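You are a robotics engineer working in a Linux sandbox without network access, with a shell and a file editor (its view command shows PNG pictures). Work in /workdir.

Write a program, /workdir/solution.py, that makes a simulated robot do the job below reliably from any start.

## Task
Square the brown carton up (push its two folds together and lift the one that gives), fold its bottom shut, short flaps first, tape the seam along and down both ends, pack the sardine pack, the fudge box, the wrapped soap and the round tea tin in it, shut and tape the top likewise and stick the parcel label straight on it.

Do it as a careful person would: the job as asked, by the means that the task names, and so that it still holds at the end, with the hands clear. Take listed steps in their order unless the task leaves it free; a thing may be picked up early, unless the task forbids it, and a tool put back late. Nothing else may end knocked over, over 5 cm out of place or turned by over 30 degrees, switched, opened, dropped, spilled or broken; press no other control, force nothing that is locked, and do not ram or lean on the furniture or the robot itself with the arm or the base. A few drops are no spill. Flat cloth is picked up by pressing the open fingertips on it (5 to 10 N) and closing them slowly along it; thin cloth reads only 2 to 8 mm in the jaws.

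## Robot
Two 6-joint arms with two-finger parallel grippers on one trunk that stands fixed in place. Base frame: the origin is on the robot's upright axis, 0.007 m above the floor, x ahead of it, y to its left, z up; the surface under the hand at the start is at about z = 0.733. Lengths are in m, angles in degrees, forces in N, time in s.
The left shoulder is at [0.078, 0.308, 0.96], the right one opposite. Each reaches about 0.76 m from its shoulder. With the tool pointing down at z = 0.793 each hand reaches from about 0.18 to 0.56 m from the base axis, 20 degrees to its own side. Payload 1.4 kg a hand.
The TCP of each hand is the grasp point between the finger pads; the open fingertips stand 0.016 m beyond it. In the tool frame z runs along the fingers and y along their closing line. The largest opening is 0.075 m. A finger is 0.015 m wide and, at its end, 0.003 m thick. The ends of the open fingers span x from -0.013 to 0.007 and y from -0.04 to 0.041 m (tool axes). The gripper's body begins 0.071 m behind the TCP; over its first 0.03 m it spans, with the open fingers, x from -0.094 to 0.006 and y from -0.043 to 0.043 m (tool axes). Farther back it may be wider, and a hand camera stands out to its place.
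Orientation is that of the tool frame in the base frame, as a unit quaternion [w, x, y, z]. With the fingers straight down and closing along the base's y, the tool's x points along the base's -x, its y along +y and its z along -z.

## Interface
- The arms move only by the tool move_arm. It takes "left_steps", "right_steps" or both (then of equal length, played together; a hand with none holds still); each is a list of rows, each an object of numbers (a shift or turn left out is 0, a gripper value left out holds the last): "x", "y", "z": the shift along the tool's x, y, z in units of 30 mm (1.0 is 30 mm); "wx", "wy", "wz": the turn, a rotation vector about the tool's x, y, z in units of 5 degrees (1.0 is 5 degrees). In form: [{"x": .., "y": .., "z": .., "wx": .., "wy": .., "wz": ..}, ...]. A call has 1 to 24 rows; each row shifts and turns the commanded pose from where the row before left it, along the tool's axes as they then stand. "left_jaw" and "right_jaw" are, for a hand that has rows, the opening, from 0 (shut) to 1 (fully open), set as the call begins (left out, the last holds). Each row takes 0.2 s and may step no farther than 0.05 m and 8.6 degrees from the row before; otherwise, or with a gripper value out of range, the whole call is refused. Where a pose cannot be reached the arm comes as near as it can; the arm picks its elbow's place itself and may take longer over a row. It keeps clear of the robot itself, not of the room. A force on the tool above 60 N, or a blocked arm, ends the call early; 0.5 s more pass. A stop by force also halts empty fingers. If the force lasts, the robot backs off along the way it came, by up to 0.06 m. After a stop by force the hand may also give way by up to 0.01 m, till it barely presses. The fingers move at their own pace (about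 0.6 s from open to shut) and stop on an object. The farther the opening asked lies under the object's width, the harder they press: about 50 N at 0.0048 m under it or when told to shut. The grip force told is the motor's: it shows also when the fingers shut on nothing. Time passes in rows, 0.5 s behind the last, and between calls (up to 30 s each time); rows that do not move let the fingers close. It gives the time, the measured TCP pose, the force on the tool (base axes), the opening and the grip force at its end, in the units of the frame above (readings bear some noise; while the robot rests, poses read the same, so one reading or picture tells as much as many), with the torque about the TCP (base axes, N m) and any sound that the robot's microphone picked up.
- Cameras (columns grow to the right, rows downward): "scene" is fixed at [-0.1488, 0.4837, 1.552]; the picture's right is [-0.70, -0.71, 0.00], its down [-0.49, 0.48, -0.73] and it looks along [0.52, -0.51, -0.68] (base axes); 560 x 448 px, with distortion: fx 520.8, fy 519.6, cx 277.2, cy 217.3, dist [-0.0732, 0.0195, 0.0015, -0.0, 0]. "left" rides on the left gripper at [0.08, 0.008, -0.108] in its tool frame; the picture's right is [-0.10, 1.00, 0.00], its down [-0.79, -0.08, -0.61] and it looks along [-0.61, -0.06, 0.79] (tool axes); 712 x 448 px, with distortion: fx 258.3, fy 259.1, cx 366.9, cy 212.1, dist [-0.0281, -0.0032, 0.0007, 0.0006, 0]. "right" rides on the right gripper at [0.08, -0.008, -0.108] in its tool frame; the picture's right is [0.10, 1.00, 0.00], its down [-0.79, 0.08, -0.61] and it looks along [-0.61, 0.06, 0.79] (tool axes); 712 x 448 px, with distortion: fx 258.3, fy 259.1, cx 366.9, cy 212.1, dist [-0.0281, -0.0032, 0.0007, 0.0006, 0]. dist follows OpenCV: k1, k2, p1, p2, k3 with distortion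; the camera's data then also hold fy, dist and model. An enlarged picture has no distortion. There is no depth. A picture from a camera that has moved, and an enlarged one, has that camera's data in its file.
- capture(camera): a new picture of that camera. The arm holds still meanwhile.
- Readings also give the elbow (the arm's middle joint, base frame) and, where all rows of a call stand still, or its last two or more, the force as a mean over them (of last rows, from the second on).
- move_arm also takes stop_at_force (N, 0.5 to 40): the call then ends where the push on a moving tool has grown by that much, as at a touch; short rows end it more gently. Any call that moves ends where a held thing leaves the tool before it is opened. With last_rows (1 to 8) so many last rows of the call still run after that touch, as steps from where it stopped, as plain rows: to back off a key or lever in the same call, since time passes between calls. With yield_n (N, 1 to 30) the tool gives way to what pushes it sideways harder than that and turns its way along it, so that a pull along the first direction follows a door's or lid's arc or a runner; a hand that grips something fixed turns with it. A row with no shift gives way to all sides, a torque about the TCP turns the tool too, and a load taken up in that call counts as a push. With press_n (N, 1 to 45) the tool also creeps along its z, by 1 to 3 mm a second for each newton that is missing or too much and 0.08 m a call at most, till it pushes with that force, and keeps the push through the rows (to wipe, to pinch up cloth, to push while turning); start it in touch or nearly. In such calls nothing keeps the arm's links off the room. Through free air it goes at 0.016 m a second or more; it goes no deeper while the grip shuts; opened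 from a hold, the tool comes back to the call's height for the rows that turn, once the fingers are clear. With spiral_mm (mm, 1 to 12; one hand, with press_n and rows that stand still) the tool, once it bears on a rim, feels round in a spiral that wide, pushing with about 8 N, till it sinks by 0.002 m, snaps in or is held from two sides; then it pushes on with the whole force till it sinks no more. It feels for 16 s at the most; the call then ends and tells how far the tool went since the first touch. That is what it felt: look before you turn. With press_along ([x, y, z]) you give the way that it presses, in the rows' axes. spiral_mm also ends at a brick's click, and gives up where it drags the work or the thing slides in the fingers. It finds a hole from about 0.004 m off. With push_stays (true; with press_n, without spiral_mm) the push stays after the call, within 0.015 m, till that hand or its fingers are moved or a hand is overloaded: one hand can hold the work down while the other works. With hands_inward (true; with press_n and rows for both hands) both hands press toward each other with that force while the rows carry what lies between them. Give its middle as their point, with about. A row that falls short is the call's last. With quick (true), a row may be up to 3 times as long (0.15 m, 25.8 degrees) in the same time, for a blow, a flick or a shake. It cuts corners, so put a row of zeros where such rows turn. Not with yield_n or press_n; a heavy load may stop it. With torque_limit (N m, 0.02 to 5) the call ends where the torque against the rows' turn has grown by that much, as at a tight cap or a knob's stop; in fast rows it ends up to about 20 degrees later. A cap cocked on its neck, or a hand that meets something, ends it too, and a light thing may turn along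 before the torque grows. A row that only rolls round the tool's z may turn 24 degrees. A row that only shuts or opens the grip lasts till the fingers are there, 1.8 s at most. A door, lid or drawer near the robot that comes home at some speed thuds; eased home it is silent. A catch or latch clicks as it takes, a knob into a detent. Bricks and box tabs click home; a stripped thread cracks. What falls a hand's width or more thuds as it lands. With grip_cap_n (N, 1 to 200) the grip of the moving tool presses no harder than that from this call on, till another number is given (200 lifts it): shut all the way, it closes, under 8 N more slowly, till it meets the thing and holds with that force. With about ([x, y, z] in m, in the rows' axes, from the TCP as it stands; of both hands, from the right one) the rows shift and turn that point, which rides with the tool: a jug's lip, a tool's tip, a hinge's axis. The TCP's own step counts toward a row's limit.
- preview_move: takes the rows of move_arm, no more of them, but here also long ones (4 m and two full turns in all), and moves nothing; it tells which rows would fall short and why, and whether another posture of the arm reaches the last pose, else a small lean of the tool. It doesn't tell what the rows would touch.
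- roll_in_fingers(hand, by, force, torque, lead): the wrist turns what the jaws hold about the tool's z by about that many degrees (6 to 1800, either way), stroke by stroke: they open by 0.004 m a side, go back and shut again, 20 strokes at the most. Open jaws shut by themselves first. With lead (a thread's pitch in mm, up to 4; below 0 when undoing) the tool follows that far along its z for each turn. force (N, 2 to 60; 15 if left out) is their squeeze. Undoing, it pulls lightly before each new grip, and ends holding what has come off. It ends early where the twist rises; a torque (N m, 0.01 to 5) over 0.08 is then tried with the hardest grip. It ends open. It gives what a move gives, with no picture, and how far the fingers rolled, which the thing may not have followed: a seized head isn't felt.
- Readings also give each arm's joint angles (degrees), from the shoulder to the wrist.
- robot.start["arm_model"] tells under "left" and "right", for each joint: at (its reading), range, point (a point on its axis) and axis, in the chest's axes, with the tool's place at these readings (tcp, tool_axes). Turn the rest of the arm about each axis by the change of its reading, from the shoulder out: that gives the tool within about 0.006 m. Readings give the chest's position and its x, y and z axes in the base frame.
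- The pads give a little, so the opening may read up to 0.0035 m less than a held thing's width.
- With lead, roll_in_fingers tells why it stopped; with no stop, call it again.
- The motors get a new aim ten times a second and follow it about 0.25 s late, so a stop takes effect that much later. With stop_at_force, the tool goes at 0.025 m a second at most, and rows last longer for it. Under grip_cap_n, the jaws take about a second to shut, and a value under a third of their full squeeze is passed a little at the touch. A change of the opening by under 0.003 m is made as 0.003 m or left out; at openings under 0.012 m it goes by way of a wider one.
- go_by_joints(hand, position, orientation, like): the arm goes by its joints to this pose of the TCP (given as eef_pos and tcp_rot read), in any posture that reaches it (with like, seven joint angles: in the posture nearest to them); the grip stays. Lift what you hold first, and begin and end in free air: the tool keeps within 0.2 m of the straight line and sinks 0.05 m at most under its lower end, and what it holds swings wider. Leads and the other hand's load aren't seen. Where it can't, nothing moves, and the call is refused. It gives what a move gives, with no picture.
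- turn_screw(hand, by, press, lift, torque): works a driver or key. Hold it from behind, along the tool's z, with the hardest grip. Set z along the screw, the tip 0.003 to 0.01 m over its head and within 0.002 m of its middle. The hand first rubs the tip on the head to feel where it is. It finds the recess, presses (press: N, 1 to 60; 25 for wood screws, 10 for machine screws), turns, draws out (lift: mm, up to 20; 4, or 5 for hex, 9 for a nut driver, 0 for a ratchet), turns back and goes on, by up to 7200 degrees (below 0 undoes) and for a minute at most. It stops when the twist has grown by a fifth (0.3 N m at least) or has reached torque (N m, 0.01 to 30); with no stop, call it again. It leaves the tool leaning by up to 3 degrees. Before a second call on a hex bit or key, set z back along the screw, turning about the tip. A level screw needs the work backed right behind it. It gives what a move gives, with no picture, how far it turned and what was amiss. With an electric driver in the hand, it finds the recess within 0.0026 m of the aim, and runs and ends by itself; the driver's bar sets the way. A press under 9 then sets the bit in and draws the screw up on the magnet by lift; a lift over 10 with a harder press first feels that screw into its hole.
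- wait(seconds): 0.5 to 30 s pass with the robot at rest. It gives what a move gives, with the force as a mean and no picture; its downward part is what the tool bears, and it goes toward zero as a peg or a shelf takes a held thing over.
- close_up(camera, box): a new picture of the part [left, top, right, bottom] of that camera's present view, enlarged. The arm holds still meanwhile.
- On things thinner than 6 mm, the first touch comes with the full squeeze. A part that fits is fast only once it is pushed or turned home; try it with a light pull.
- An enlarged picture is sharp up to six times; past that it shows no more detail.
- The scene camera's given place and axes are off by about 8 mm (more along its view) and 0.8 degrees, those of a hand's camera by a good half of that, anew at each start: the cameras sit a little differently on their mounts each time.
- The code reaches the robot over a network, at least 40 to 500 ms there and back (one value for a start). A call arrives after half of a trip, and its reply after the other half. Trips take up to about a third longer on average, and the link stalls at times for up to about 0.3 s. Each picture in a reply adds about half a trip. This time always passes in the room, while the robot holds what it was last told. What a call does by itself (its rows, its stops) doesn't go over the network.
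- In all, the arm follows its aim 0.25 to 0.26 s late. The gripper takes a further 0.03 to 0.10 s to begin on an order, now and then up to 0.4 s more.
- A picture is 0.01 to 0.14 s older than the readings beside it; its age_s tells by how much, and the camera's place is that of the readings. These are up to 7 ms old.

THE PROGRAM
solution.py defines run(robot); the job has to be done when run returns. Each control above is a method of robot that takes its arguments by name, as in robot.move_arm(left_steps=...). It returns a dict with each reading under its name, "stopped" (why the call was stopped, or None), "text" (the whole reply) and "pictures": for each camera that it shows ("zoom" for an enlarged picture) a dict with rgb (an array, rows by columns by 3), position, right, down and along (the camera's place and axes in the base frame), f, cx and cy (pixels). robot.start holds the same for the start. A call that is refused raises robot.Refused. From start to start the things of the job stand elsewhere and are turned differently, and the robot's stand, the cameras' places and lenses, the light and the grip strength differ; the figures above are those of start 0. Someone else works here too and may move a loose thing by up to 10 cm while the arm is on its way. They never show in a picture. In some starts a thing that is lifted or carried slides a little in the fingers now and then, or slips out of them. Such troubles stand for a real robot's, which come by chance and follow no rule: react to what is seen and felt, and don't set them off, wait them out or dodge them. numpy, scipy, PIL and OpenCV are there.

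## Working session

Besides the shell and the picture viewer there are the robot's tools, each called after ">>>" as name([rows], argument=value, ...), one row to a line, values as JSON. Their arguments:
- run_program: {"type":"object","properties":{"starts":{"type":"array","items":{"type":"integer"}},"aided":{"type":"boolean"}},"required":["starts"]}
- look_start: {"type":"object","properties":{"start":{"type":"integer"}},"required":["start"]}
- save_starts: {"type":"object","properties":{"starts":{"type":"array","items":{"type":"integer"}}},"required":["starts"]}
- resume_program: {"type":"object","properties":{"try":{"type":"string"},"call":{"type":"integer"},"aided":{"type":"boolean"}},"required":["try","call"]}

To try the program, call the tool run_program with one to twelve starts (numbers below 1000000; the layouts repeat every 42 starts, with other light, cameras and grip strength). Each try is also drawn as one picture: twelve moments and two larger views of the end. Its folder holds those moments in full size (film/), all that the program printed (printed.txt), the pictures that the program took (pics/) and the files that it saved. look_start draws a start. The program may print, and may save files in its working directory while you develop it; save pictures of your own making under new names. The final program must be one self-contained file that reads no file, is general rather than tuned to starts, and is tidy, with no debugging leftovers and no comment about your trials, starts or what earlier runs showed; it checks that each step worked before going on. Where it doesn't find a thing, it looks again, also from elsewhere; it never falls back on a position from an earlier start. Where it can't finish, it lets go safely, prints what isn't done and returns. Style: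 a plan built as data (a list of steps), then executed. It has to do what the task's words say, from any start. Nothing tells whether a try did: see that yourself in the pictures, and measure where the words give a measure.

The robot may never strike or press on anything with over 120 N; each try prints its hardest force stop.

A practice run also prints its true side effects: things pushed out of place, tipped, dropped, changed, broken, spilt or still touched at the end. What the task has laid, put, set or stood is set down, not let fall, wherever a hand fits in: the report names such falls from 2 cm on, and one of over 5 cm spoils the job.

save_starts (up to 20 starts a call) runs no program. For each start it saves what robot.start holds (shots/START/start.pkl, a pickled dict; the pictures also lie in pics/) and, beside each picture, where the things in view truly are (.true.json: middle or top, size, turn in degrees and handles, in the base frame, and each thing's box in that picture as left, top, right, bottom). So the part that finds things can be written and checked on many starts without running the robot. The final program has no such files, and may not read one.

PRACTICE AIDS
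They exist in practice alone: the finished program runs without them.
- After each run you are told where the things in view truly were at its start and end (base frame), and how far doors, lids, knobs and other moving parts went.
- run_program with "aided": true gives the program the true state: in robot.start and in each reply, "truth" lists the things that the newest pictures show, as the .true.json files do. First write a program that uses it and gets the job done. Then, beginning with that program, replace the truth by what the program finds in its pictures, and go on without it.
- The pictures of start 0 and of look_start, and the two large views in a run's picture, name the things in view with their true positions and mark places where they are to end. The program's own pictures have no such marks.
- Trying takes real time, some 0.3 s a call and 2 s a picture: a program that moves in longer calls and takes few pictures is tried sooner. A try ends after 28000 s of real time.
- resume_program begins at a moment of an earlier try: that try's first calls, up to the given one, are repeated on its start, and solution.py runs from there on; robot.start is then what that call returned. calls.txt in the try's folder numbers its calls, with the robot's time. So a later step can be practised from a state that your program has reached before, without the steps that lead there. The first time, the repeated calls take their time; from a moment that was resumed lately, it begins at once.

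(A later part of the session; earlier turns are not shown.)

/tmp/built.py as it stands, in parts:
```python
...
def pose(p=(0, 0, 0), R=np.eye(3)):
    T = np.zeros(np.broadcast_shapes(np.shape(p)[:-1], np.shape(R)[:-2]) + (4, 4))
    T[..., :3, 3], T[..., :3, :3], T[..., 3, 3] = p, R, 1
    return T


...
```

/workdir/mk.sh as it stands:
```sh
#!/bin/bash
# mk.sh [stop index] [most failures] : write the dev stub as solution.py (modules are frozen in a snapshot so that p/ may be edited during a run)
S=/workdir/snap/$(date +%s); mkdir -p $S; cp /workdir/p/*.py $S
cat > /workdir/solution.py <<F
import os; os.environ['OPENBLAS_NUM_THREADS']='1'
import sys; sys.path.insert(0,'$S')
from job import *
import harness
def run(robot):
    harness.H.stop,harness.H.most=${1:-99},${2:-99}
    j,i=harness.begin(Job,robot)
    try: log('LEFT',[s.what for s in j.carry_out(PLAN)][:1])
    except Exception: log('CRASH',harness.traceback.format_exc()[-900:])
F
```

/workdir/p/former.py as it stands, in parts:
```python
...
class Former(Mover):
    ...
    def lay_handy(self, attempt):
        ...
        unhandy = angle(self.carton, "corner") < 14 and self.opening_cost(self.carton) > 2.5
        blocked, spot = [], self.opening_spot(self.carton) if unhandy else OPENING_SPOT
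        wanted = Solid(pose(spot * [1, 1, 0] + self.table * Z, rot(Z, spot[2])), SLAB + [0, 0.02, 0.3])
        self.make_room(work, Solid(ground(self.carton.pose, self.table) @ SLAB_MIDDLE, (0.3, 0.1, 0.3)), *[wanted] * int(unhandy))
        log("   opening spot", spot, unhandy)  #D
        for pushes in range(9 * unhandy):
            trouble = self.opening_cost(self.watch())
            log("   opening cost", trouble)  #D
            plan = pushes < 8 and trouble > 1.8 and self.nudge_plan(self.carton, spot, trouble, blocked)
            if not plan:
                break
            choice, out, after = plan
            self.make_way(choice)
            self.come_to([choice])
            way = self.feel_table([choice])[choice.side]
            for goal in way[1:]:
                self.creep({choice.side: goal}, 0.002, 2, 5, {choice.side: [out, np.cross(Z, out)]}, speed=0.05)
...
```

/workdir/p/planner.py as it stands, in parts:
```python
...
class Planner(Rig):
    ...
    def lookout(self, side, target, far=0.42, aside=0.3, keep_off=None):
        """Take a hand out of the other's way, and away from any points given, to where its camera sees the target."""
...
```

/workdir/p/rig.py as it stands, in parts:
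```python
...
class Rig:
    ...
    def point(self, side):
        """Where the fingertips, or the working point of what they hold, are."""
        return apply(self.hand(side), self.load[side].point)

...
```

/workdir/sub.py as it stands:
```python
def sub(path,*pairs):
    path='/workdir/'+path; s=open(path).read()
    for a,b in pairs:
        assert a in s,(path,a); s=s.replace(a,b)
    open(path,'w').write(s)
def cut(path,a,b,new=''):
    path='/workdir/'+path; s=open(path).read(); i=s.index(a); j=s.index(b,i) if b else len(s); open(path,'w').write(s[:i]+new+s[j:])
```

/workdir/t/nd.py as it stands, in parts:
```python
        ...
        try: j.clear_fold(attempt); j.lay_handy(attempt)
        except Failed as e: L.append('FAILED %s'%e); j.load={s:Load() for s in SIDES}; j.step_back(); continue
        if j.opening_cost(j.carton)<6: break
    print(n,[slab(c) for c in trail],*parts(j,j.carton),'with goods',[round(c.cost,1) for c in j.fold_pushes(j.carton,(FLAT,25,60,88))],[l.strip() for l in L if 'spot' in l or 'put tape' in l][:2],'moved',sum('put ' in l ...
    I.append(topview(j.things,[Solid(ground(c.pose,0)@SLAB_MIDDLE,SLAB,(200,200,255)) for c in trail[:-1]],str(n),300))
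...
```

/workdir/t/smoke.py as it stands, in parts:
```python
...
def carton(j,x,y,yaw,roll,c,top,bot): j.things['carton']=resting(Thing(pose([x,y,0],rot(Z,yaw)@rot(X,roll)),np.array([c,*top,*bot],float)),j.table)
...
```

```bash
cd /workdir/t; sed -i "s/j.load={s:Load() for s in SIDES}; j.step_back(); continue/j.load={s:Load() for s in SIDES}; j.find_carton=lambda:j.carton; j.recover(); continue/; s/if 'spot' in l or 'put tape' in l\]\[:2\]/if 'spot' in l or 'put ' in l or 'route' in l][:12]/" nd.py; OPENBLAS_NUM_THREADS=1 python3 nd.py a 24 | cut -c1-2500; sed -n 100,183p ../p/handler.py
```

```text
  And the right arm has no free way.
24 ['243 -445 55', '298 -469 77', '297 -511 64', '313 -489 68', '309 -510 61', '315 -490 68', '311 -510 61', '317 -490 68', '314 -511 61', '314 -511 61', '332 -516 68'] [0.0, 2.2, 2.9, 1.6, 2.2] [] with goods [np.float64(2.2), np.float64(2.9)] ['put fudge box ((r 0.8)) [300 0 753]', 'route right harm 27.3 worst 1.41 ends [0.3 0.317 0.3 0.3 0.3 0.3 0.3 0.3 0.3 0.3 0.3 0.3 0.3 0.317 0.3 0.3 0.3 0.3 0.3 0.3 0.3 0.3 0.3 0.3 0.3 0.3 0.3 0.3 0.3 0.3 0.3 0.3 0.3 0.3 0.3 0.3 0.3 0.3 0.3 0.3 0.3 0.3 0.344 0.387 0.3 0.541 0.3 0.3 0.3 0 0 0 0 0 0 0 0 0 0 0 0 0 0 0 0 0 0 0 0 0 0 0 0 0 0 0 0 0 0 0 0 0 0 0 0 0 0 0 0 0 0 0 0 0 0 0 0 0] length 4.35', 'route right harm 21.4 worst 1.63 ends [0.3 0.3 0.3 0.3 0.3 0.3 0.3 0.3 0.3 0.3 0.3 0.3 0.3 0.3 0.3 0.3 0.3 0.3 0.3 0.3 0.3 0.3 0.3 0.3 0.3 0.3 0.3 0.3 0.3 0.3 0.3 0.3 0.3 0.3 0.3 0.3 0.3 0.3 0.3 0.3 0.3 0.3 0.3 0.348 0.401 0.3 0.3 0.3 0.3 0 0 0 0 0 0 0 0 0 0 0 0 0 0 0 0 0 0 0 0 0 0 0 0 0 0 0 0 0 0 0 0 0 0 0 0 0 0 0 0 0 0 0 0 0 0 0 0 0] length 3.82', 'put wrapped soap ((r 0.3)) [450 -75 750]', 'put tea tin ((r 2.2)) [475 -175 755]', 'opening spot [0.34 -0.46 60] True', 'put tea tin ((r 1.8)) [500 -150 755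]', 'put tape gun ((r 0)) [-33 -754 764]', 'opening spot [0.33 -0.48 72] True'] moved 5 ['FAILED the right arm has no free way'] cpu 324
        """Let go, and open wider if the thing has turned and is wedged in the jaws."""
        self.unload(side)
        self.ease(side)
        for wider in (0, 0.007, 0.014):
            self.grip(side, opening + wider)
            log("   released", mm(self.opening(side)), self.reply[side + "_gripper_force"]) if wider or self.reply[side + "_gripper_force"] > 0.8 else None  #D
            if self.reply[side + "_gripper_force"] < 1.5:
                break

    def make_way(self, choice, solids=()):
        """Take the other hand away if it is near where this one is to go, or where these solids will be."""
        other, Q = OTHER[choice.side], self.arms[choice.side].inverse(choice.poses)[0]
        passed = np.vstack([self.arms[choice.side].balls(Q, HAND_ENDS)[0].reshape(-1, 3), *[corners([solid]) for solid in solids]])
        if self.nearness(other, self.joints(other), passed) < 0.2:
            self.lookout(other, choice.poses[-1][:3, 3], 0.5, 0.42, passed)

    def fit_carton(self, views, guess, play):
        """Fit the carton, and try other angles for each flap that doesn't show clearly where it should."""
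        options = dict(blockers=self.blockers("carton"), lift=0.002, tilt=1.0)
        seen = refit("carton", views, guess, form=play, **options)
        for n, hinge in enumerate(HINGES[1:], 1):
            if play[n] > 5 and seen.fit.proof[3 + n] < 28 and seen.score > SEEN:
                others = [refit("carton", views, bent(seen.thing, {hinge: a}), shift=0.003, twist=1, form=np.where(np.arange(9) == n, 15, 2),
                                spans=(20, 8, 4), **options) for a in range(0, 97, 24)]
                seen = max([seen] + others, key=lambda s: s.fit.proof.sum() + 7 * (s is seen))
        return seen

    def watch(self, *guesses, free=SIDES):
        """Look at the carton, and take the best fit from these guesses of its state. The free hands may move to see more."""
        guesses = guesses or [self.carton]
        middle = guesses[0].pose[:3, 3]
        plays = [0.2 if end in self.shut else 4 * 2 ** (up * guesses[0].pose[2, 2]) for end, up in ENDS.items()]
        play = np.r_[1 if self.shut else 8, np.repeat(plays, 4)]
        for attempt in range(3):
            for side in free if attempt else ():
                self.lookout(side, middle, 0.3 + 0.12 * attempt, 0.3 - 0.1 * attempt)
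            views = self.look(around=None if attempt else middle + 1.2 * (corners(shape("carton", guesses[0])) - middle))
            found = [self.fit_carton(views, guess, play) for guess in guesses]
            for guess in guesses if max(seen.score for seen in found) < 0.55 else ():
                way = guess._replace(pose=inv(ground(guess.pose, 0)) @ guess.pose)
                yaws = heading(guess.pose[:3, 0]) + np.arange(-80, 81, 10)
                for place in likely_places(views, shape("carton", way), np.repeat(middle[:2], 2) + [-0.2, 0.2, -0.2, 0.2], yaws, 3):
                    found.append(self.fit_carton(views, way._replace(pose=place @ way.pose), play))
            seen = max(found, key=lambda s: s.score + 0.03 * (s is found[0]))
            peek("seen", self, "carton", views, seen)  #D
            if seen.score > 0.5 - 0.05 * attempt:
                self.things["carton"] = seen.thing
                return seen.thing
        raise Failed("the carton is not as it should be")

    def find_carton(self):
        """Find the carton, on whichever face it has come to rest and however far it is open."""
        stiff = flap_angles(self.carton, SHORT, "bottom").min() > 60
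        ways = grid([90], (0, 90, 180, 270)) if stiff else grid((2, 25, 50, 75, 100), (90, 180))
        guesses = [bent(self.carton, {"corner": corner})._replace(pose=ground(self.carton.pose, 0) @ turn(X, roll)) for corner, roll in ways]
        return self.watch(*[resting(guess, self.table) for guess in [self.carton] + guesses])

    def check_still(self, carton, within=0.012):
        """With the hands about to touch it: see that the carton is where it was."""
        far, turned = gap(self.watch(carton, free=()).pose, carton.pose)
        if far > within or turned > 5:
            raise Failed("the carton was moved")

    def step_back(self, *sides):
        for side in sides or SIDES:
            self.lookout(side, self.carton.pose[:3, 3])

    def crowding(self, places, solids, others, room, overhang):
        """What it costs to move solids by each of these poses: for nearness to the others and to the rim of the free table."""
        balls = balls_round(solids, pose())
        centres = carry(places, balls)
        near = np.min([(distance(centres, solid) - balls[:, 3]).min(-1) for solid in others], 0)
        outward = unit(np.roll(self.free, -1, 0) - self.free)[:, ::-1] * [1, -1]
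        beyond = (centres[..., :2] @ outward.T - (outward * self.free).sum(1)).max((-1, -2))
        return 6 * np.maximum(0, 1 - near / room) ** 2 + 20 * (near < 0) + 5 * (near < room / 4) + (np.maximum(0, beyond) / overhang) ** 2

    def come_to(self, choices, openings=(0.0, 0.0), most=DOABLE):
        """Take each hand through free air to the first pose of its choice, and settle it there."""
        for choice in choices:
            if choice.cost > most:
                raise Failed(f"the {choice.side} hand lacks reach or room")
        for choice, opening in zip(choices, openings):
            self.go(choice.side, choice.poses[0], opening)
        self.creep({choice.side: choice.poses[0] for choice in choices}, tries=2)
```

View /workdir/v/a.png

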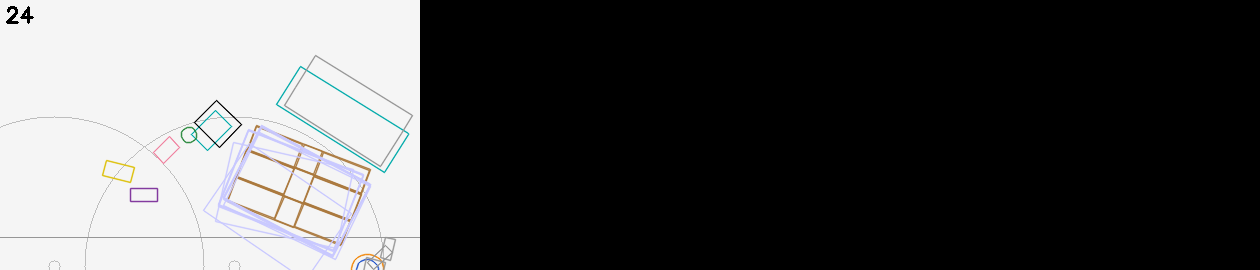

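```bash
cd /workdir; cat > e1.py <<'E'
from sub import *
sub('p/former.py',('trouble > 1.8 and','trouble > 1.7 + 0.15 * pushes and'))
sub('p/handler.py',('''        for side in sides or SIDES:
            self.lookout(side, self.carton.pose[:3, 3])
''','''        """Take hands to where they see the carton; first one that is far over on the other's side."""
        middle = self.carton.pose[:3, 3]
        for side in sorted(sides or SIDES, key=lambda side: min(-0.1, SIGN[side] * (self.point(side) - middle)[1])):
            self.lookout(side, middle)
'''))
E
PYTHONPATH=. python3 e1.py; cd t; OPENBLAS_NUM_THREADS=1 python3 smoke.py | cut -c1-300 | head -3; cd ..; for r in runs/10[0-7]_* runs/11[0-9]_* runs/12[0-6]_* runs/0*; do rm -rf $r/shot*.pkl $r/o*.jpg $r/pics; done; for s in 31 32 33 34 35 36 37 38 39 40; do rm -rf runs/127_start$s/{shot*.pkl,o*.jpg}; done; find runs -type f | wc -l; ./mk.sh 99 9
```

```text
clear_fold ok; lay_handy ok; open_up ok; square ok; crease_short ok; set_handy ok; fold_short ok; fold_long ok; set_for_taping ok; tape: the tape did not stick all along; return_gun ok; turn_over ok; 
 pack CRASH ['pack:93', 'look_inside:27'] 'NoneType' object is not subscriptable
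; take_label: the jaws shut on something thicker than the label; 
34263
```

>>> run_program(starts=[66,78,109,69,62,65,68,63,64,77,43,45], aided=true)

```text
start 66: the program ran to its end; ended at 912 s after 591 calls; force stops 0; side effects: gift carton is still touched; gift carton front bottom is still touched; picture: runs/128_start66/film.png
truly, at the start (base frame, m): brown carton middle [0.293, -0.375, 0.737], turned -125.0 degrees; sardine pack middle [0.378, 0.081, 0.748], turned 76.0 degrees; brown carton inside top [0.257, -0.35, 0.824], turned -125.0 degrees; fudge box middle [0.251, -0.143, 0.752], turned -20.0 degrees; wrapped soap middle [0.444, -0.119, 0.748], turned -28.0 degrees; round tea tin middle [0.348, -0.191, 0.756], turned -135.0 degrees; parcel label middle [0.517, -0.227, 0.81], turned -134.0 degrees; brown carton left bottom flap middle [0.239, -0.295, 0.744], turned to 0.0 degrees (shut 90.0, open 0.0); brown carton front bottom flap middle [0.216, -0.322, 0.737], turned to 0.0 degrees (shut 90.0, open 0.0); brown carton left wall middle [0.313, -0.346, 0.744], turned to 2.0 degrees (shut 90.0, open 0.0); brown carton left top flap middle [0.387, -0.398, 0.744], turned to 0.0 degrees (shut 90.0, open 0.0); brown carton front top flap middle [0.371, -0.429, 0.737], turned to 0.0 degrees (shut 90.0, open 0.0); brown carton back bottom flap middle [0.12, -0.462, 0.747], turned to 0.0 degrees (shut 90.0, open 0.0); brown carton back wall middle [0.197, -0.515, 0.747], turned to 178.0 degrees (shut 90.0, open 0.0); brown carton right bottom flap middle [0.103, -0.493, 0.74], turned to -0.0 degrees (shut 90.0, open 0.0); brown carton right wall middle [0.177, -0.544, 0.74], turned to 2.0 degrees (shut 90.0, open 0.0)
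truly, at the end (base frame, m): brown carton middle [0.215, -0.268, 0.821], turned -81.0 degrees; sardine pack middle [0.378, 0.081, 0.748], turned 76.0 degrees; brown carton inside top [0.226, -0.277, 0.918], turned -81.0 degrees; fudge box middle [0.3, -0.003, 0.752], turned 91.0 degrees; wrapped soap middle [0.45, -0.079, 0.748], turned -45.0 degrees; round tea tin middle [0.485, -0.178, 0.762], turned -134.0 degrees; parcel label middle [0.518, -0.227, 0.811], turned -134.0 degrees; brown carton back bottom flap middle [0.229, -0.402, 0.967], turned to -4.8 degrees (shut 90.0, open 0.0); brown carton left bottom flap middle [0.167, -0.224, 0.931], turned to -0.1 degrees (shut 90.0, open 0.0); brown carton back wall middle [0.304, -0.384, 0.913], turned to 134.1 degrees (shut 90.0, open 0.0); brown carton left wall middle [0.24, -0.207, 0.882], turned to 45.9 degrees (shut 90.0, open 0.0); brown carton front bottom flap middle [0.139, -0.286, 0.873], turned to 1.0 degrees (shut 90.0, open 0.0); brown carton right bottom flap middle [0.204, -0.462, 0.901], turned to -0.0 degrees (shut 90.0, open 0.0); brown carton left top flap middle [0.314, -0.19, 0.833], turned to 0.7 degrees (shut 90.0, open 0.0); brown carton back top flap middle [0.381, -0.366, 0.863], turned to -0.7 degrees (shut 90.0, open 0.0); brown carton right wall middle [0.278, -0.445, 0.853], turned to 45.9 degrees (shut 90.0, open 0.0)
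truly, parts that move: brown carton left bottom flap turns from 90 (shut) to 0 (open) degrees: 0 at the start, -0.2 to 0 on the way, -0.1 at the end; brown carton front bottom flap turns from 90 (shut) to 0 (open) degrees: 0 at the start, -0.7 to 1 on the way, 1 at the end; brown carton left wall turns from 90 (shut) to 0 (open) degrees: 2 at the start, 2 to 103.7 on the way, 45.9 at the end; brown carton left top flap turns from 90 (shut) to 0 (open) degrees: 0 at the start, -2.3 to 7.9 on the way, 0.7 at the end; brown carton front top flap turns from 90 (shut) to 0 (open) degrees: 0 at the start, 0 to 1.6 on the way, 1.6 at the end; brown carton back bottom flap turns from 90 (shut) to 0 (open) degrees: 0 at the start, -16 to 1.7 on the way, -4.8 at the end; brown carton back wall turns from 90 (shut) to 0 (open) degrees: 178 at the start, 76.3 to 178 on the way, 134.1 at the end; brown carton right bottom flap turns from 90 (shut) to 0 (open) degrees: -0 at the start, -0.1 to -0 on the way, -0 at the end
Could not open the carton and stand it up: a pose was out of reach.
Could not open the carton and stand it up: a pose was out of reach.
Could not open the carton and stand it up: the left hand was held up.
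  And the carton is not as it should be.
Could not open the carton and stand it up: the carton is not as it should be.
  And the carton is not as it should be.
Could not open the carton and stand it up: the carton is not as it should be.
  And the carton is not as it should be.
Could not open the carton and stand it up: the carton is not as it should be.
  And the carton is not as it should be.

start 78: the program ran to its end; ended at 2739 s after 1550 calls; force stops 0; side effects: gift sardines broken; picture: runs/128_start78/film.png
truly, at the start (base frame, m): brown carton middle [0.463, -0.101, 0.745], turned -67.0 degrees; sardine pack middle [0.35, 0.305, 0.756], turned 52.0 degrees; brown carton inside top [0.422, -0.118, 0.832], turned -67.0 degrees; fudge box middle [0.472, 0.352, 0.76], turned 176.0 degrees; wrapped soap middle [0.475, 0.152, 0.757], turned 65.0 degrees; round tea tin middle [0.341, 0.137, 0.763], turned 114.0 degrees; parcel label middle [0.566, 0.201, 0.819], turned -88.0 degrees; brown carton left bottom flap middle [0.366, -0.103, 0.752], turned to 0.0 degrees (shut 90.0, open 0.0); brown carton front bottom flap middle [0.377, -0.137, 0.745], turned to 0.0 degrees (shut 90.0, open 0.0); brown carton left wall middle [0.449, -0.068, 0.752], turned to 2.0 degrees (shut 90.0, open 0.0); brown carton left top flap middle [0.532, -0.033, 0.752], turned to 0.0 degrees (shut 90.0, open 0.0); brown carton back bottom flap middle [0.443, -0.294, 0.755], turned to 0.0 degrees (shut 90.0, open 0.0); brown carton front top flap middle [0.549, -0.064, 0.745], turned to 0.0 degrees (shut 90.0, open 0.0); brown carton back wall middle [0.529, -0.257, 0.755], turned to 178.0 degrees (shut 90.0, open 0.0); label feeder middle [0.592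, 0.203, 0.781], turned -88.0 degrees; brown carton back top flap middle [0.616, -0.22, 0.755], turned to 0.0 degrees (shut 90.0, open 0.0)
truly, at the end (base frame, m): brown carton middle [0.497, -0.129, 0.796], turned -50.0 degrees; parcel label middle [0.43, -0.187, 0.848], turned -139.0 degrees; brown carton back top flap middle [0.398, -0.214, 0.846], turned to 90.2 degrees (shut 90.0, open 0.0); brown carton back wall middle [0.365, -0.242, 0.796], turned to 90.1 degrees (shut 90.0, open 0.0); brown carton right top flap middle [0.482, -0.246, 0.843], turned to 89.9 degrees (shut 90.0, open 0.0); brown carton left top flap middle [0.38, -0.126, 0.843], turned to 89.9 degrees (shut 90.0, open 0.0); brown carton left wall middle [0.352, -0.093, 0.796], turned to 89.9 degrees (shut 90.0, open 0.0); brown carton right wall middle [0.51, -0.279, 0.796], turned to 89.9 degrees (shut 90.0, open 0.0); brown carton front top flap middle [0.464, -0.157, 0.846], turned to 90.2 degrees (shut 90.0, open 0.0); label feeder middle [0.592, 0.203, 0.781], turned -88.0 degrees; blue tape gun middle [0.541, -0.56, 0.772], turned 7.0 degrees
truly, parts that move: brown carton left bottom flap turns from 90 (shut) to 0 (open) degrees: 0 at the start, 0 to 140.4 on the way, 89.7 at the end; brown carton front bottom flap turns from 90 (shut) to 0 (open) degrees: 0 at the start, -1.1 to 90.3 on the way, 90 at the end; brown carton left wall turns from 90 (shut) to 0 (open) degrees: 2 at the start, 2 to 135 on the way, 89.9 at the end; brown carton left top flap turns from 90 (shut) to 0 (open) degrees: 0 at the start, -0.1 to 121.5 on the way, 89.9 at the end; brown carton back bottom flap turns from 90 (shut) to 0 (open) degrees: 0 at the start, -15.7 to 90.3 on the way, 90 at the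 end; brown carton front top flap turns from 90 (shut) to 0 (open) degrees: 0 at the start, -0.6 to 90.3 on the way, 90.2 at the end; brown carton back wall turns from 90 (shut) to 0 (open) degrees: 178 at the start, 45 to 178 on the way, 90.1 at the end; brown carton back top flap turns from 90 (shut) to 0 (open) degrees: 0 at the start, -1.3 to 90.3 on the way, 90.2 at the end
Could not pack the tea tin: stopped in row 6 (right hand): the held thing left the tool; the commanded pose is now the measured one.
Could not pack the tea tin: the tea tin did not get down to its place.

start 109: the program ran to its end; ended at 2026 s after 1230 calls; force stops 0; side effects: gift soap on the floor; picture: runs/128_start109/film.png
truly, at the start (base frame, m): brown carton middle [0.534, -0.347, 0.737], turned -94.0 degrees; sardine pack middle [0.37, 0.06, 0.75], turned 55.0 degrees; brown carton inside top [0.489, -0.344, 0.824], turned -94.0 degrees; fudge box middle [0.4, -0.096, 0.755], turned 102.0 degrees; wrapped soap middle [0.509, 0.004, 0.749], turned 175.0 degrees; round tea tin middle [0.513, -0.162, 0.754], turned -92.0 degrees; parcel label middle [0.621, -0.076, 0.81], turned -113.0 degrees; brown carton left bottom flap middle [0.446, -0.306, 0.744], turned to 0.0 degrees (shut 90.0, open 0.0); brown carton front bottom flap middle [0.44, -0.34, 0.737], turned to 0.0 degrees (shut 90.0, open 0.0); brown carton left wall middle [0.536, -0.312, 0.744], turned to 2.0 degrees (shut 90.0, open 0.0); brown carton back bottom flap middle [0.428, -0.51, 0.747], turned to 0.0 degrees (shut 90.0, open 0.0); brown carton right bottom flap middle [0.43, -0.545, 0.74], turned to -0.0 degrees (shut 90.0, open 0.0); brown carton left top flap middle [0.626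, -0.318, 0.744], turned to 0.0 degrees (shut 90.0, open 0.0); brown carton back wall middle [0.522, -0.516, 0.747], turned to 178.0 degrees (shut 90.0, open 0.0); brown carton front top flap middle [0.627, -0.353, 0.737], turned to 0.0 degrees (shut 90.0, open 0.0); label feeder middle [0.645, -0.086, 0.773], turned -113.0 degrees
truly, at the end (base frame, m): brown carton middle [0.499, -0.165, 0.788], turned -64.0 degrees; sardine pack middle [0.435, -0.131, 0.757], turned 117.0 degrees; fudge box middle [0.486, -0.228, 0.762], turned -64.0 degrees; round tea tin middle [0.327, -0.477, 0.754], turned -102.0 degrees; parcel label middle [0.621, -0.076, 0.81], turned -113.0 degrees; brown carton back top flap middle [0.344, -0.241, 0.882], turned to 1.1 degrees (shut 90.0, open 0.0); brown carton left top flap middle [0.368, -0.094, 0.878], turned to 1.2 degrees (shut 90.0, open 0.0); brown carton right top flap middle [0.475, -0.313, 0.878], turned to -0.0 degrees (shut 90.0, open 0.0); brown carton back wall middle [0.344, -0.242, 0.788], turned to 90.6 degrees (shut 90.0, open 0.0); brown carton front top flap middle [0.499, -0.165, 0.882], turned to 0.1 degrees (shut 90.0, open 0.0); brown carton left wall middle [0.368, -0.094, 0.788], turned to 89.4 degrees (shut 90.0, open 0.0); brown carton right wall middle [0.475, -0.313, 0.788], turned to 89.4 degrees (shut 90.0, open 0.0); brown carton back bottom flap middle [0.382, -0.223, 0.737], turned to 90.1 degrees (shut 90.0, open 0.0); brown carton right bottom flap middle [0.455, -0.274, 0.741], turned to 89.8 degrees (shut 90.0, open 0.0); label feeder middle [0.645, -0.086, 0.773], turned -113.0 degrees
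truly, parts that move: brown carton left bottom flap turns from 90 (shut) to 0 (open) degrees: 0 at the start, -1.2 to 135 on the way, 89.9 at the end; brown carton front bottom flap turns from 90 (shut) to 0 (open) degrees: 0 at the start, -6 to 90.3 on the way, 90.1 at the end; brown carton left wall turns from 90 (shut) to 0 (open) degrees: 2 at the start, 2 to 135 on the way, 89.4 at the end; brown carton back bottom flap turns from 90 (shut) to 0 (open) degrees: 0 at the start, -7.5 to 90.3 on the way, 90.1 at the end; brown carton right bottom flap turns from 90 (shut) to 0 (open) degrees: -0 at the start, -0.8 to 132.9 on the way, 89.8 at the end; brown carton left top flap turns from 90 (shut) to 0 (open) degrees: 0 at the start, 0 to 2.6 on the way, 1.2 at the end; brown carton back wall turns from 90 (shut) to 0 (open) degrees: 178 at the start, 45 to 178 on the way, 90.6 at the end; brown carton front top flap turns from 90 (shut) to 0 (open) degrees: 0 at the start, -0.5 to 1.8 on the way, 0.1 at the end
Could not lay the flat carton handy: the wrapped soap is nowhere in sight.
Could not pack the wrapped soap: the wrapped soap is nowhere in sight.
Could not pack the wrapped soap: the wrapped soap is nowhere in sight.
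Could not pack the wrapped soap: the wrapped soap is nowhere in sight.
Could not pack the wrapped soap: the wrapped soap is nowhere in sight.
Could not pack the wrapped soap: the wrapped soap is nowhere in sight.
Could not pack the wrapped soap: the wrapped soap is nowhere in sight.

start 69: the program ran to its end; ended at 2036 s after 1541 calls; force stops 0; side effects: none; picture: runs/128_start69/film.png
truly, at the start (base frame, m): brown carton middle [0.463, -0.193, 0.751], turned -81.0 degrees; sardine pack middle [0.264, 0.27, 0.762], turned 137.0 degrees; brown carton inside top [0.419, -0.2, 0.837], turned -81.0 degrees; fudge box middle [0.258, 0.009, 0.767], turned 115.0 degrees; wrapped soap middle [0.47, 0.239, 0.763], turned 141.0 degrees; round tea tin middle [0.332, 0.166, 0.769], turned 57.0 degrees; parcel label middle [0.445, 0.077, 0.824], turned -61.0 degrees; brown carton left bottom flap middle [0.368, -0.172, 0.758], turned to 0.0 degrees (shut 90.0, open 0.0); brown carton front bottom flap middle [0.37, -0.207, 0.751], turned to 0.0 degrees (shut 90.0, open 0.0); brown carton left wall middle [0.457, -0.158, 0.758], turned to 2.0 degrees (shut 90.0, open 0.0); brown carton left top flap middle [0.546, -0.145, 0.758], turned to 0.0 degrees (shut 90.0, open 0.0); label feeder middle [0.468, 0.09, 0.786], turned -61.0 degrees; brown carton back bottom flap middle [0.396, -0.375, 0.761], turned to 0.0 degrees (shut 90.0, open 0.0); brown carton front top flap middle [0.555, -0.179, 0.751], turned to 0.0 degrees (shut 90.0, open 0.0); brown carton back wall middle [0.489, -0.361, 0.761], turned to 178.0 degrees (shut 90.0, open 0.0); brown carton right bottom flap middle [0.405, -0.409, 0.754], turned to -0.0 degrees (shut 90.0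, open 0.0)
truly, at the end (base frame, m): brown carton middle [0.482, -0.141, 0.801], turned -49.0 degrees; parcel label middle [0.412, -0.201, 0.854], turned -140.0 degrees; brown carton back top flap middle [0.382, -0.226, 0.852], turned to 90.2 degrees (shut 90.0, open 0.0); brown carton back wall middle [0.35, -0.254, 0.801], turned to 90.0 degrees (shut 90.0, open 0.0); label feeder middle [0.468, 0.09, 0.786], turned -61.0 degrees; brown carton right top flap middle [0.467, -0.257, 0.848], turned to 89.9 degrees (shut 90.0, open 0.0); brown carton left top flap middle [0.364, -0.138, 0.848], turned to 89.9 degrees (shut 90.0, open 0.0); brown carton left wall middle [0.336, -0.105, 0.801], turned to 90.0 degrees (shut 90.0, open 0.0); brown carton right wall middle [0.495, -0.29, 0.801], turned to 90.0 degrees (shut 90.0, open 0.0); brown carton back bottom flap middle [0.382, -0.226, 0.751], turned to 90.0 degrees (shut 90.0, open 0.0); brown carton front top flap middle [0.449, -0.169, 0.852], turned to 90.2 degrees (shut 90.0, open 0.0); blue tape gun middle [0.431, -0.571, 0.778], turned 23.0 degrees
truly, parts that move: brown carton left bottom flap turns from 90 (shut) to 0 (open) degrees: 0 at the start, -0.5 to 134.7 on the way, 89.7 at the end; brown carton front bottom flap turns from 90 (shut) to 0 (open) degrees: 0 at the start, -6.8 to 90.3 on the way, 90 at the end; brown carton left wall turns from 90 (shut) to 0 (open) degrees: 2 at the start, 2 to 135 on the way, 90 at the end; brown carton left top flap turns from 90 (shut) to 0 (open) degrees: 0 at the start, 0 to 124.9 on the way, 89.9 at the end; brown carton back bottom flap turns from 90 (shut) to 0 (open) degrees: 0 at the start, -16 to 90.3 on the way, 90 at the end; brown carton front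 top flap turns from 90 (shut) to 0 (open) degrees: 0 at the start, -0.2 to 90.3 on the way, 90.2 at the end; brown carton back wall turns from 90 (shut) to 0 (open) degrees: 178 at the start, 45 to 178 on the way, 90 at the end; brown carton right bottom flap turns from 90 (shut) to 0 (open) degrees: -0 at the start, -2 to 133.7 on the way, 89.7 at the end
Could not tape the bottom: the tape gun's roller left its way.

start 62: the program ran to its end; ended at 2068 s after 1463 calls; force stops 0; side effects: none; picture: runs/128_start62/film.png
truly, at the start (base frame, m): brown carton middle [0.3, -0.118, 0.746], turned -62.0 degrees; sardine pack middle [0.304, 0.342, 0.759], turned -164.0 degrees; brown carton inside top [0.261, -0.138, 0.833], turned -62.0 degrees; fudge box middle [0.319, 0.164, 0.762], turned 0.0 degrees; wrapped soap middle [0.194, 0.198, 0.758], turned -138.0 degrees; round tea tin middle [0.293, 0.08, 0.764], turned 16.0 degrees; parcel label middle [0.424, 0.205, 0.82], turned -87.0 degrees; brown carton left wall middle [0.284, -0.086, 0.753], turned to 2.0 degrees (shut 90.0, open 0.0); brown carton left bottom flap middle [0.204, -0.128, 0.753], turned to 0.0 degrees (shut 90.0, open 0.0); brown carton front bottom flap middle [0.217, -0.161, 0.746], turned to 0.0 degrees (shut 90.0, open 0.0); label feeder middle [0.45, 0.206, 0.782], turned -87.0 degrees; brown carton left top flap middle [0.364, -0.045, 0.753], turned to 0.0 degrees (shut 90.0, open 0.0); brown carton front top flap middle [0.383, -0.074, 0.746], turned to 0.0 degrees (shut 90.0, open 0.0); brown carton back wall middle [0.379, -0.268, 0.756], turned to 178.0 degrees (shut 90.0, open 0.0); brown carton back bottom flap middle [0.296, -0.312, 0.756],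 turned to 0.0 degrees (shut 90.0, open 0.0); brown carton back top flap middle [0.462, -0.224, 0.756], turned to 0.0 degrees (shut 90.0, open 0.0)
truly, at the end (base frame, m): brown carton middle [0.476, -0.145, 0.797], turned -51.0 degrees; parcel label middle [0.407, -0.2, 0.849], turned -141.0 degrees; brown carton back top flap middle [0.375, -0.228, 0.847], turned to 90.2 degrees (shut 90.0, open 0.0); brown carton back wall middle [0.341, -0.255, 0.797], turned to 90.1 degrees (shut 90.0, open 0.0); brown carton right top flap middle [0.458, -0.261, 0.844], turned to 89.9 degrees (shut 90.0, open 0.0); brown carton left top flap middle [0.359, -0.139, 0.844], turned to 89.9 degrees (shut 90.0, open 0.0); brown carton left wall middle [0.331, -0.106, 0.797], turned to 89.9 degrees (shut 90.0, open 0.0); brown carton right wall middle [0.486, -0.294, 0.797], turned to 89.9 degrees (shut 90.0, open 0.0); blue tape gun middle [0.425, -0.503, 0.773], turned 28.0 degrees; brown carton front top flap middle [0.442, -0.172, 0.847], turned to 90.2 degrees (shut 90.0, open 0.0); brown carton back bottom flap middle [0.375, -0.228, 0.746], turned to 90.0 degrees (shut 90.0, open 0.0); label feeder middle [0.45, 0.206, 0.782], turned -87.0 degrees
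truly, parts that move: brown carton left wall turns from 90 (shut) to 0 (open) degrees: 2 at the start, 2 to 135 on the way, 89.9 at the end; brown carton left bottom flap turns from 90 (shut) to 0 (open) degrees: 0 at the start, -1.1 to 134.6 on the way, 89.7 at the end; brown carton front bottom flap turns from 90 (shut) to 0 (open) degrees: 0 at the start, -5.3 to 90.3 on the way, 90 at the end; brown carton left top flap turns from 90 (shut) to 0 (open) degrees: 0 at the start, -2.2 to 118.7 on the way, 89.9 at the end; brown carton front top flap turns from 90 (shut) to 0 (open) degrees: 0 at the start, -0.1 to 90.3 on the way, 90.2 at the end; brown carton back wall turns from 90 (shut) to 0 (open) degrees: 178 at the start, 45 to 178 on the way, 90.1 at the end; brown carton back bottom flap turns from 90 (shut) to 0 (open) degrees: 0 at the start, -16.6 to 90.3 on the way, 90 at the end; brown carton back top flap turns from 90 (shut) to 0 (open) degrees: 0 at the start, -3.1 to 90.3 on the way, 90.2 at the end
Could not pack the fudge box: a pose was out of reach.

start 65: the program ran to its end; ended at 2003 s after 1402 calls; force stops 0; side effects: none; picture: runs/128_start65/film.png
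truly, at the start (base frame, m): brown carton middle [0.451, -0.136, 0.744], turned -78.0 degrees; sardine pack middle [0.267, 0.203, 0.755], turned -6.0 degrees; brown carton inside top [0.407, -0.145, 0.831], turned -78.0 degrees; fudge box middle [0.345, 0.028, 0.761], turned -104.0 degrees; wrapped soap middle [0.395, 0.211, 0.755], turned -160.0 degrees; round tea tin middle [0.457, 0.034, 0.762], turned 175.0 degrees; parcel label middle [0.518, 0.145, 0.817], turned -78.0 degrees; brown carton left bottom flap middle [0.355, -0.12, 0.751], turned to 0.0 degrees (shut 90.0, open 0.0); brown carton front bottom flap middle [0.359, -0.156, 0.744], turned to 0.0 degrees (shut 90.0, open 0.0); brown carton left wall middle [0.443, -0.101, 0.751], turned to 2.0 degrees (shut 90.0, open 0.0); brown carton back bottom flap middle [0.395, -0.322, 0.754], turned to 0.0 degrees (shut 90.0, open 0.0); label feeder middle [0.543, 0.15, 0.78], turned -78.0 degrees; brown carton left top flap middle [0.531, -0.082, 0.751], turned to 0.0 degrees (shut 90.0, open 0.0); brown carton front top flap middle [0.542, -0.116, 0.744], turned to 0.0 degrees (shut 90.0, open 0.0); brown carton back wall middle [0.486, -0.302, 0.754], turned to 178.0 degrees (shut 90.0, open 0.0); brown carton right bottom flap middle [0.406, -0.355, 0.747], turned to -0.0 degrees (shut 90.0, open 0.0)
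truly, at the end (base frame, m): brown carton middle [0.497, -0.144, 0.794], turned -49.0 degrees; parcel label middle [0.436, -0.194, 0.847], turned -138.0 degrees; brown carton back top flap middle [0.4, -0.23, 0.845], turned to 90.2 degrees (shut 90.0, open 0.0); brown carton back wall middle [0.367, -0.259, 0.795], turned to 90.6 degrees (shut 90.0, open 0.0); brown carton right top flap middle [0.484, -0.261, 0.841], turned to 90.0 degrees (shut 90.0, open 0.0); brown carton left top flap middle [0.381, -0.141, 0.841], turned to 90.0 degrees (shut 90.0, open 0.0); label feeder middle [0.543, 0.15, 0.78], turned -78.0 degrees; brown carton left wall middle [0.352, -0.109, 0.794], turned to 89.4 degrees (shut 90.0, open 0.0); brown carton right wall middle [0.512, -0.293, 0.794], turned to 89.4 degrees (shut 90.0, open 0.0); brown carton front top flap middle [0.465, -0.172, 0.845], turned to 90.2 degrees (shut 90.0, open 0.0); brown carton right bottom flap middle [0.484, -0.261, 0.748], turned to 89.7 degrees (shut 90.0, open 0.0); blue tape gun middle [0.555, -0.571, 0.771], turned 30.0 degrees
truly, parts that move: brown carton left bottom flap turns from 90 (shut) to 0 (open) degrees: 0 at the start, -3.6 to 135.9 on the way, 89.7 at the end; brown carton front bottom flap turns from 90 (shut) to 0 (open) degrees: 0 at the start, -4.6 to 90.3 on the way, 90 at the end; brown carton left wall turns from 90 (shut) to 0 (open) degrees: 2 at the start, 2 to 135 on the way, 89.4 at the end; brown carton back bottom flap turns from 90 (shut) to 0 (open) degrees: 0 at the start, -9.3 to 90.3 on the way, 90 at the end; brown carton left top flap turns from 90 (shut) to 0 (open) degrees: 0 at the start, -0.4 to 115.8 on the way, 90 at the end; brown carton front top flap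 turns from 90 (shut) to 0 (open) degrees: 0 at the start, -2.1 to 90.3 on the way, 90.2 at the end; brown carton back wall turns from 90 (shut) to 0 (open) degrees: 178 at the start, 45 to 178 on the way, 90.6 at the end; brown carton right bottom flap turns from 90 (shut) to 0 (open) degrees: -0 at the start, -0 to 133 on the way, 89.7 at the end

start 68: the program ran to its end; ended at 522 s after 355 calls; force stops 0; side effects: none; picture: runs/128_start68/film.png
truly, at the start (base frame, m): brown carton middle [0.482, -0.251, 0.742], turned -47.0 degrees; sardine pack middle [0.361, 0.168, 0.753], turned 54.0 degrees; brown carton inside top [0.449, -0.282, 0.828], turned -47.0 degrees; fudge box middle [0.425, -0.029, 0.759], turned 170.0 degrees; wrapped soap middle [0.506, 0.107, 0.754], turned -136.0 degrees; round tea tin middle [0.507, 0.245, 0.759], turned 35.0 degrees; parcel label middle [0.624, 0.083, 0.815], turned -113.0 degrees; brown carton left bottom flap middle [0.392, -0.287, 0.749], turned to 0.0 degrees (shut 90.0, open 0.0); brown carton left wall middle [0.458, -0.226, 0.749], turned to 2.0 degrees (shut 90.0, open 0.0); brown carton front bottom flap middle [0.413, -0.315, 0.742], turned to 0.1 degrees (shut 90.0, open 0.0); brown carton left top flap middle [0.524, -0.164, 0.749], turned to 0.0 degrees (shut 90.0, open 0.0); brown carton front top flap middle [0.551, -0.187, 0.742], turned to 0.0 degrees (shut 90.0, open 0.0); brown carton back bottom flap middle [0.529, -0.44, 0.751], turned to 0.0 degrees (shut 90.0, open 0.0); brown carton back wall middle [0.598, -0.376, 0.751], turned to 178.0 degrees (shut 90.0, open 0.0); brown carton back top flap middle [0.666, -0.312, 0.752], turned to -0.0 degrees (shut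 90.0, open 0.0)
truly, at the end (base frame, m): brown carton middle [0.544, -0.166, 0.742], turned -98.0 degrees; sardine pack middle [0.361, 0.168, 0.753], turned 54.0 degrees; brown carton inside top [0.499, -0.16, 0.828], turned -98.0 degrees; fudge box middle [0.347, 0.024, 0.759], turned -179.0 degrees; wrapped soap middle [0.471, 0.173, 0.754], turned -45.0 degrees; round tea tin middle [0.507, 0.245, 0.759], turned 35.0 degrees; parcel label middle [0.625, 0.083, 0.815], turned -113.0 degrees; brown carton back bottom flap middle [0.428, -0.322, 0.751], turned to -0.0 degrees (shut 90.0, open 0.0); brown carton back wall middle [0.521, -0.334, 0.751], turned to 178.0 degrees (shut 90.0, open 0.0); brown carton back top flap middle [0.614, -0.346, 0.752], turned to -0.0 degrees (shut 90.0, open 0.0); label feeder middle [0.649, 0.073, 0.777], turned -113.0 degrees; brown carton front bottom flap middle [0.451, -0.153, 0.742], turned to 0.1 degrees (shut 90.0, open 0.0); brown carton left bottom flap middle [0.459, -0.119, 0.749], turned to 0.0 degrees (shut 90.0, open 0.0); blue tape gun middle [0.506, -0.624, 0.769], turned -2.0 degrees; brown carton left wall middle [0.548, -0.131, 0.749], turned to 2.0 degrees (shut 90.0, open 0.0); brown carton front top flap middle [0.637, -0.178, 0.742], turned to 0.0 degrees (shut 90.0, open 0.0)
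truly, parts that move: brown carton left bottom flap turns from 90 (shut) to 0 (open) degrees: 0 at the start, 0 to 0 on the way, 0 at the end; brown carton left wall turns from 90 (shut) to 0 (open) degrees: 2 at the start, 2 to 2 on the way, 2 at the end; brown carton front bottom flap turns from 90 (shut) to 0 (open) degrees: 0.1 at the start, 0.1 to 0.1 on the way, 0.1 at the end; brown carton left top flap turns from 90 (shut) to 0 (open) degrees: 0 at the start, 0 to 0 on the way, 0 at the end; brown carton front top flap turns from 90 (shut) to 0 (open) degrees: 0 at the start, 0 to 0 on the way, 0 at the end; brown carton back bottom flap turns from 90 (shut) to 0 (open) degrees: 0 at the start, 0 to 0.1 on the way, -0 at the end; brown carton back wall turns from 90 (shut) to 0 (open) degrees: 178 at the start, 178 to 178 on the way, 178 at the end; brown carton back top flap turns from 90 (shut) to 0 (open) degrees: -0 at the start, -0 to -0 on the way, -0 at the end
Could not open the carton and stand it up: a fingertip met something above the table.
Could not open the carton and stand it up: a fingertip met something above the table.
Could not open the carton and stand it up: a fingertip met something above the table.
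Could not open the carton and stand it up: a fingertip met something above the table.
Could not open the carton and stand it up: a fingertip met something above the table.
Could not open the carton and stand it up: a fingertip met something above the table.

start 63: the program ran to its end; ended at 3619 s after 2147 calls; force stops 0; side effects: none; picture: runs/128_start63/film.png
truly, at the start (base frame, m): brown carton middle [0.33, -0.24, 0.733], turned -88.0 degrees; sardine pack middle [0.219, 0.114, 0.744], turned 163.0 degrees; brown carton inside top [0.285, -0.242, 0.82], turned -88.0 degrees; fudge box middle [0.232, -0.09, 0.75], turned 5.0 degrees; wrapped soap middle [0.319, 0.071, 0.745], turned -88.0 degrees; round tea tin middle [0.356, -0.054, 0.752], turned -133.0 degrees; parcel label middle [0.444, 0.025, 0.807], turned -88.0 degrees; brown carton left wall middle [0.329, -0.205, 0.74], turned to 2.0 degrees (shut 90.0, open 0.0); brown carton left bottom flap middle [0.239, -0.209, 0.74], turned to 0.0 degrees (shut 90.0, open 0.0); brown carton front bottom flap middle [0.236, -0.244, 0.733], turned to 0.0 degrees (shut 90.0, open 0.0); brown carton left top flap middle [0.418, -0.201, 0.74], turned to 0.0 degrees (shut 90.0, open 0.0); brown carton front top flap middle [0.424, -0.236, 0.733], turned to 0.0 degrees (shut 90.0, open 0.0); brown carton back wall middle [0.337, -0.41, 0.743], turned to 178.0 degrees (shut 90.0, open 0.0); brown carton back bottom flap middle [0.243, -0.414, 0.743], turned to 0.0 degrees (shut 90.0, open 0.0); brown carton back top flap middle [0.431, -0.406, 0.743], turned to 0.0 degrees (shut 90.0, open 0.0); brown carton right wall middle [0.338, -0.445, 0.736], turned to 2.0 degrees (shut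 90.0, open 0.0)
truly, at the end (base frame, m): brown carton middle [0.461, -0.159, 0.784], turned -51.0 degrees; parcel label middle [0.39, -0.216, 0.836], turned -141.0 degrees; brown carton back top flap middle [0.362, -0.244, 0.834], turned to 90.1 degrees (shut 90.0, open 0.0); brown carton back wall middle [0.328, -0.27, 0.784], turned to 91.7 degrees (shut 90.0, open 0.0); brown carton right top flap middle [0.443, -0.277, 0.831], turned to 89.9 degrees (shut 90.0, open 0.0); label feeder middle [0.47, 0.026, 0.769], turned -88.0 degrees; brown carton left top flap middle [0.346, -0.152, 0.831], turned to 89.9 degrees (shut 90.0, open 0.0); brown carton front top flap middle [0.427, -0.186, 0.834], turned to 90.2 degrees (shut 90.0, open 0.0); brown carton left wall middle [0.319, -0.119, 0.784], turned to 88.3 degrees (shut 90.0, open 0.0); brown carton right wall middle [0.47, -0.31, 0.784], turned to 88.3 degrees (shut 90.0, open 0.0); brown carton back bottom flap middle [0.362, -0.244, 0.733], turned to 90.0 degrees (shut 90.0, open 0.0); blue tape gun middle [0.358, -0.688, 0.76], turned 19.0 degrees
truly, parts that move: brown carton left wall turns from 90 (shut) to 0 (open) degrees: 2 at the start, 2 to 135 on the way, 88.3 at the end; brown carton left bottom flap turns from 90 (shut) to 0 (open) degrees: 0 at the start, -1.6 to 141.2 on the way, 89.7 at the end; brown carton front bottom flap turns from 90 (shut) to 0 (open) degrees: 0 at the start, -3.9 to 90.3 on the way, 90 at the end; brown carton left top flap turns from 90 (shut) to 0 (open) degrees: 0 at the start, -0.4 to 128 on the way, 89.9 at the end; brown carton front top flap turns from 90 (shut) to 0 (open) degrees: 0 at the start, -1.7 to 90.3 on the way, 90.2 at the end; brown carton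 back wall turns from 90 (shut) to 0 (open) degrees: 178 at the start, 45 to 178 on the way, 91.7 at the end; brown carton back bottom flap turns from 90 (shut) to 0 (open) degrees: 0 at the start, -14.8 to 90.3 on the way, 90 at the end; brown carton back top flap turns from 90 (shut) to 0 (open) degrees: 0 at the start, -15.8 to 90.3 on the way, 90.1 at the end
Could not tape the bottom: the tape gun's roller left its way.
Could not tape the bottom: the left hand lacks reach or room.
Could not tape the bottom: the left hand lacks reach or room.
Could not tape the bottom: the tape gun's roller left its way.
Could not tape the top: the tape did not stick all along.

start 64: the program ran to its end; ended at 1745 s after 1314 calls; force stops 0; side effects: none; picture: runs/128_start64/film.png
truly, at the start (base frame, m): brown carton middle [0.385, -0.159, 0.747], turned -93.0 degrees; sardine pack middle [0.343, 0.199, 0.76], turned 28.0 degrees; brown carton inside top [0.341, -0.157, 0.834], turned -93.0 degrees; fudge box middle [0.315, 0.049, 0.764], turned 40.0 degrees; wrapped soap middle [0.509, 0.211, 0.759], turned 98.0 degrees; round tea tin middle [0.458, 0.062, 0.764], turned 16.0 degrees; parcel label middle [0.608, 0.048, 0.821], turned -83.0 degrees; brown carton front bottom flap middle [0.292, -0.155, 0.747], turned to 0.0 degrees (shut 90.0, open 0.0); brown carton left wall middle [0.387, -0.124, 0.754], turned to 2.0 degrees (shut 90.0, open 0.0); brown carton left bottom flap middle [0.297, -0.12, 0.754], turned to 0.0 degrees (shut 90.0, open 0.0); brown carton back wall middle [0.377, -0.329, 0.757], turned to 178.0 degrees (shut 90.0, open 0.0); brown carton back bottom flap middle [0.283, -0.324, 0.757], turned to 0.0 degrees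 (shut 90.0, open 0.0); brown carton front top flap middle [0.479, -0.164, 0.747], turned to 0.0 degrees (shut 90.0, open 0.0); brown carton left top flap middle [0.477, -0.129, 0.754], turned to 0.0 degrees (shut 90.0, open 0.0); brown carton back top flap middle [0.471, -0.334, 0.757], turned to 0.0 degrees (shut 90.0, open 0.0); blue tape gun middle [0.439, -0.544, 0.774], turned 16.0 degrees
truly, at the end (base frame, m): brown carton middle [0.48, -0.146, 0.798], turned -50.0 degrees; parcel label middle [0.415, -0.206, 0.85], turned -140.0 degrees; brown carton back top flap middle [0.379, -0.23, 0.848], turned to 90.1 degrees (shut 90.0, open 0.0); brown carton back wall middle [0.346, -0.257, 0.798], turned to 90.1 degrees (shut 90.0, open 0.0); brown carton left wall middle [0.335, -0.108, 0.798], turned to 89.9 degrees (shut 90.0, open 0.0); brown carton right top flap middle [0.463, -0.262, 0.845], turned to 89.9 degrees (shut 90.0, open 0.0); brown carton left top flap middle [0.363, -0.141, 0.845], turned to 89.9 degrees (shut 90.0, open 0.0); brown carton right wall middle [0.491, -0.296, 0.798], turned to 89.9 degrees (shut 90.0, open 0.0); brown carton front top flap middle [0.446, -0.174, 0.848], turned to 90.2 degrees (shut 90.0, open 0.0); blue tape gun middle [0.438, -0.544, 0.774], turned 22.0 degrees; brown carton left bottom flap middle [0.363, -0.141, 0.751], turned to 89.7 degrees (shut 90.0, open 0.0)
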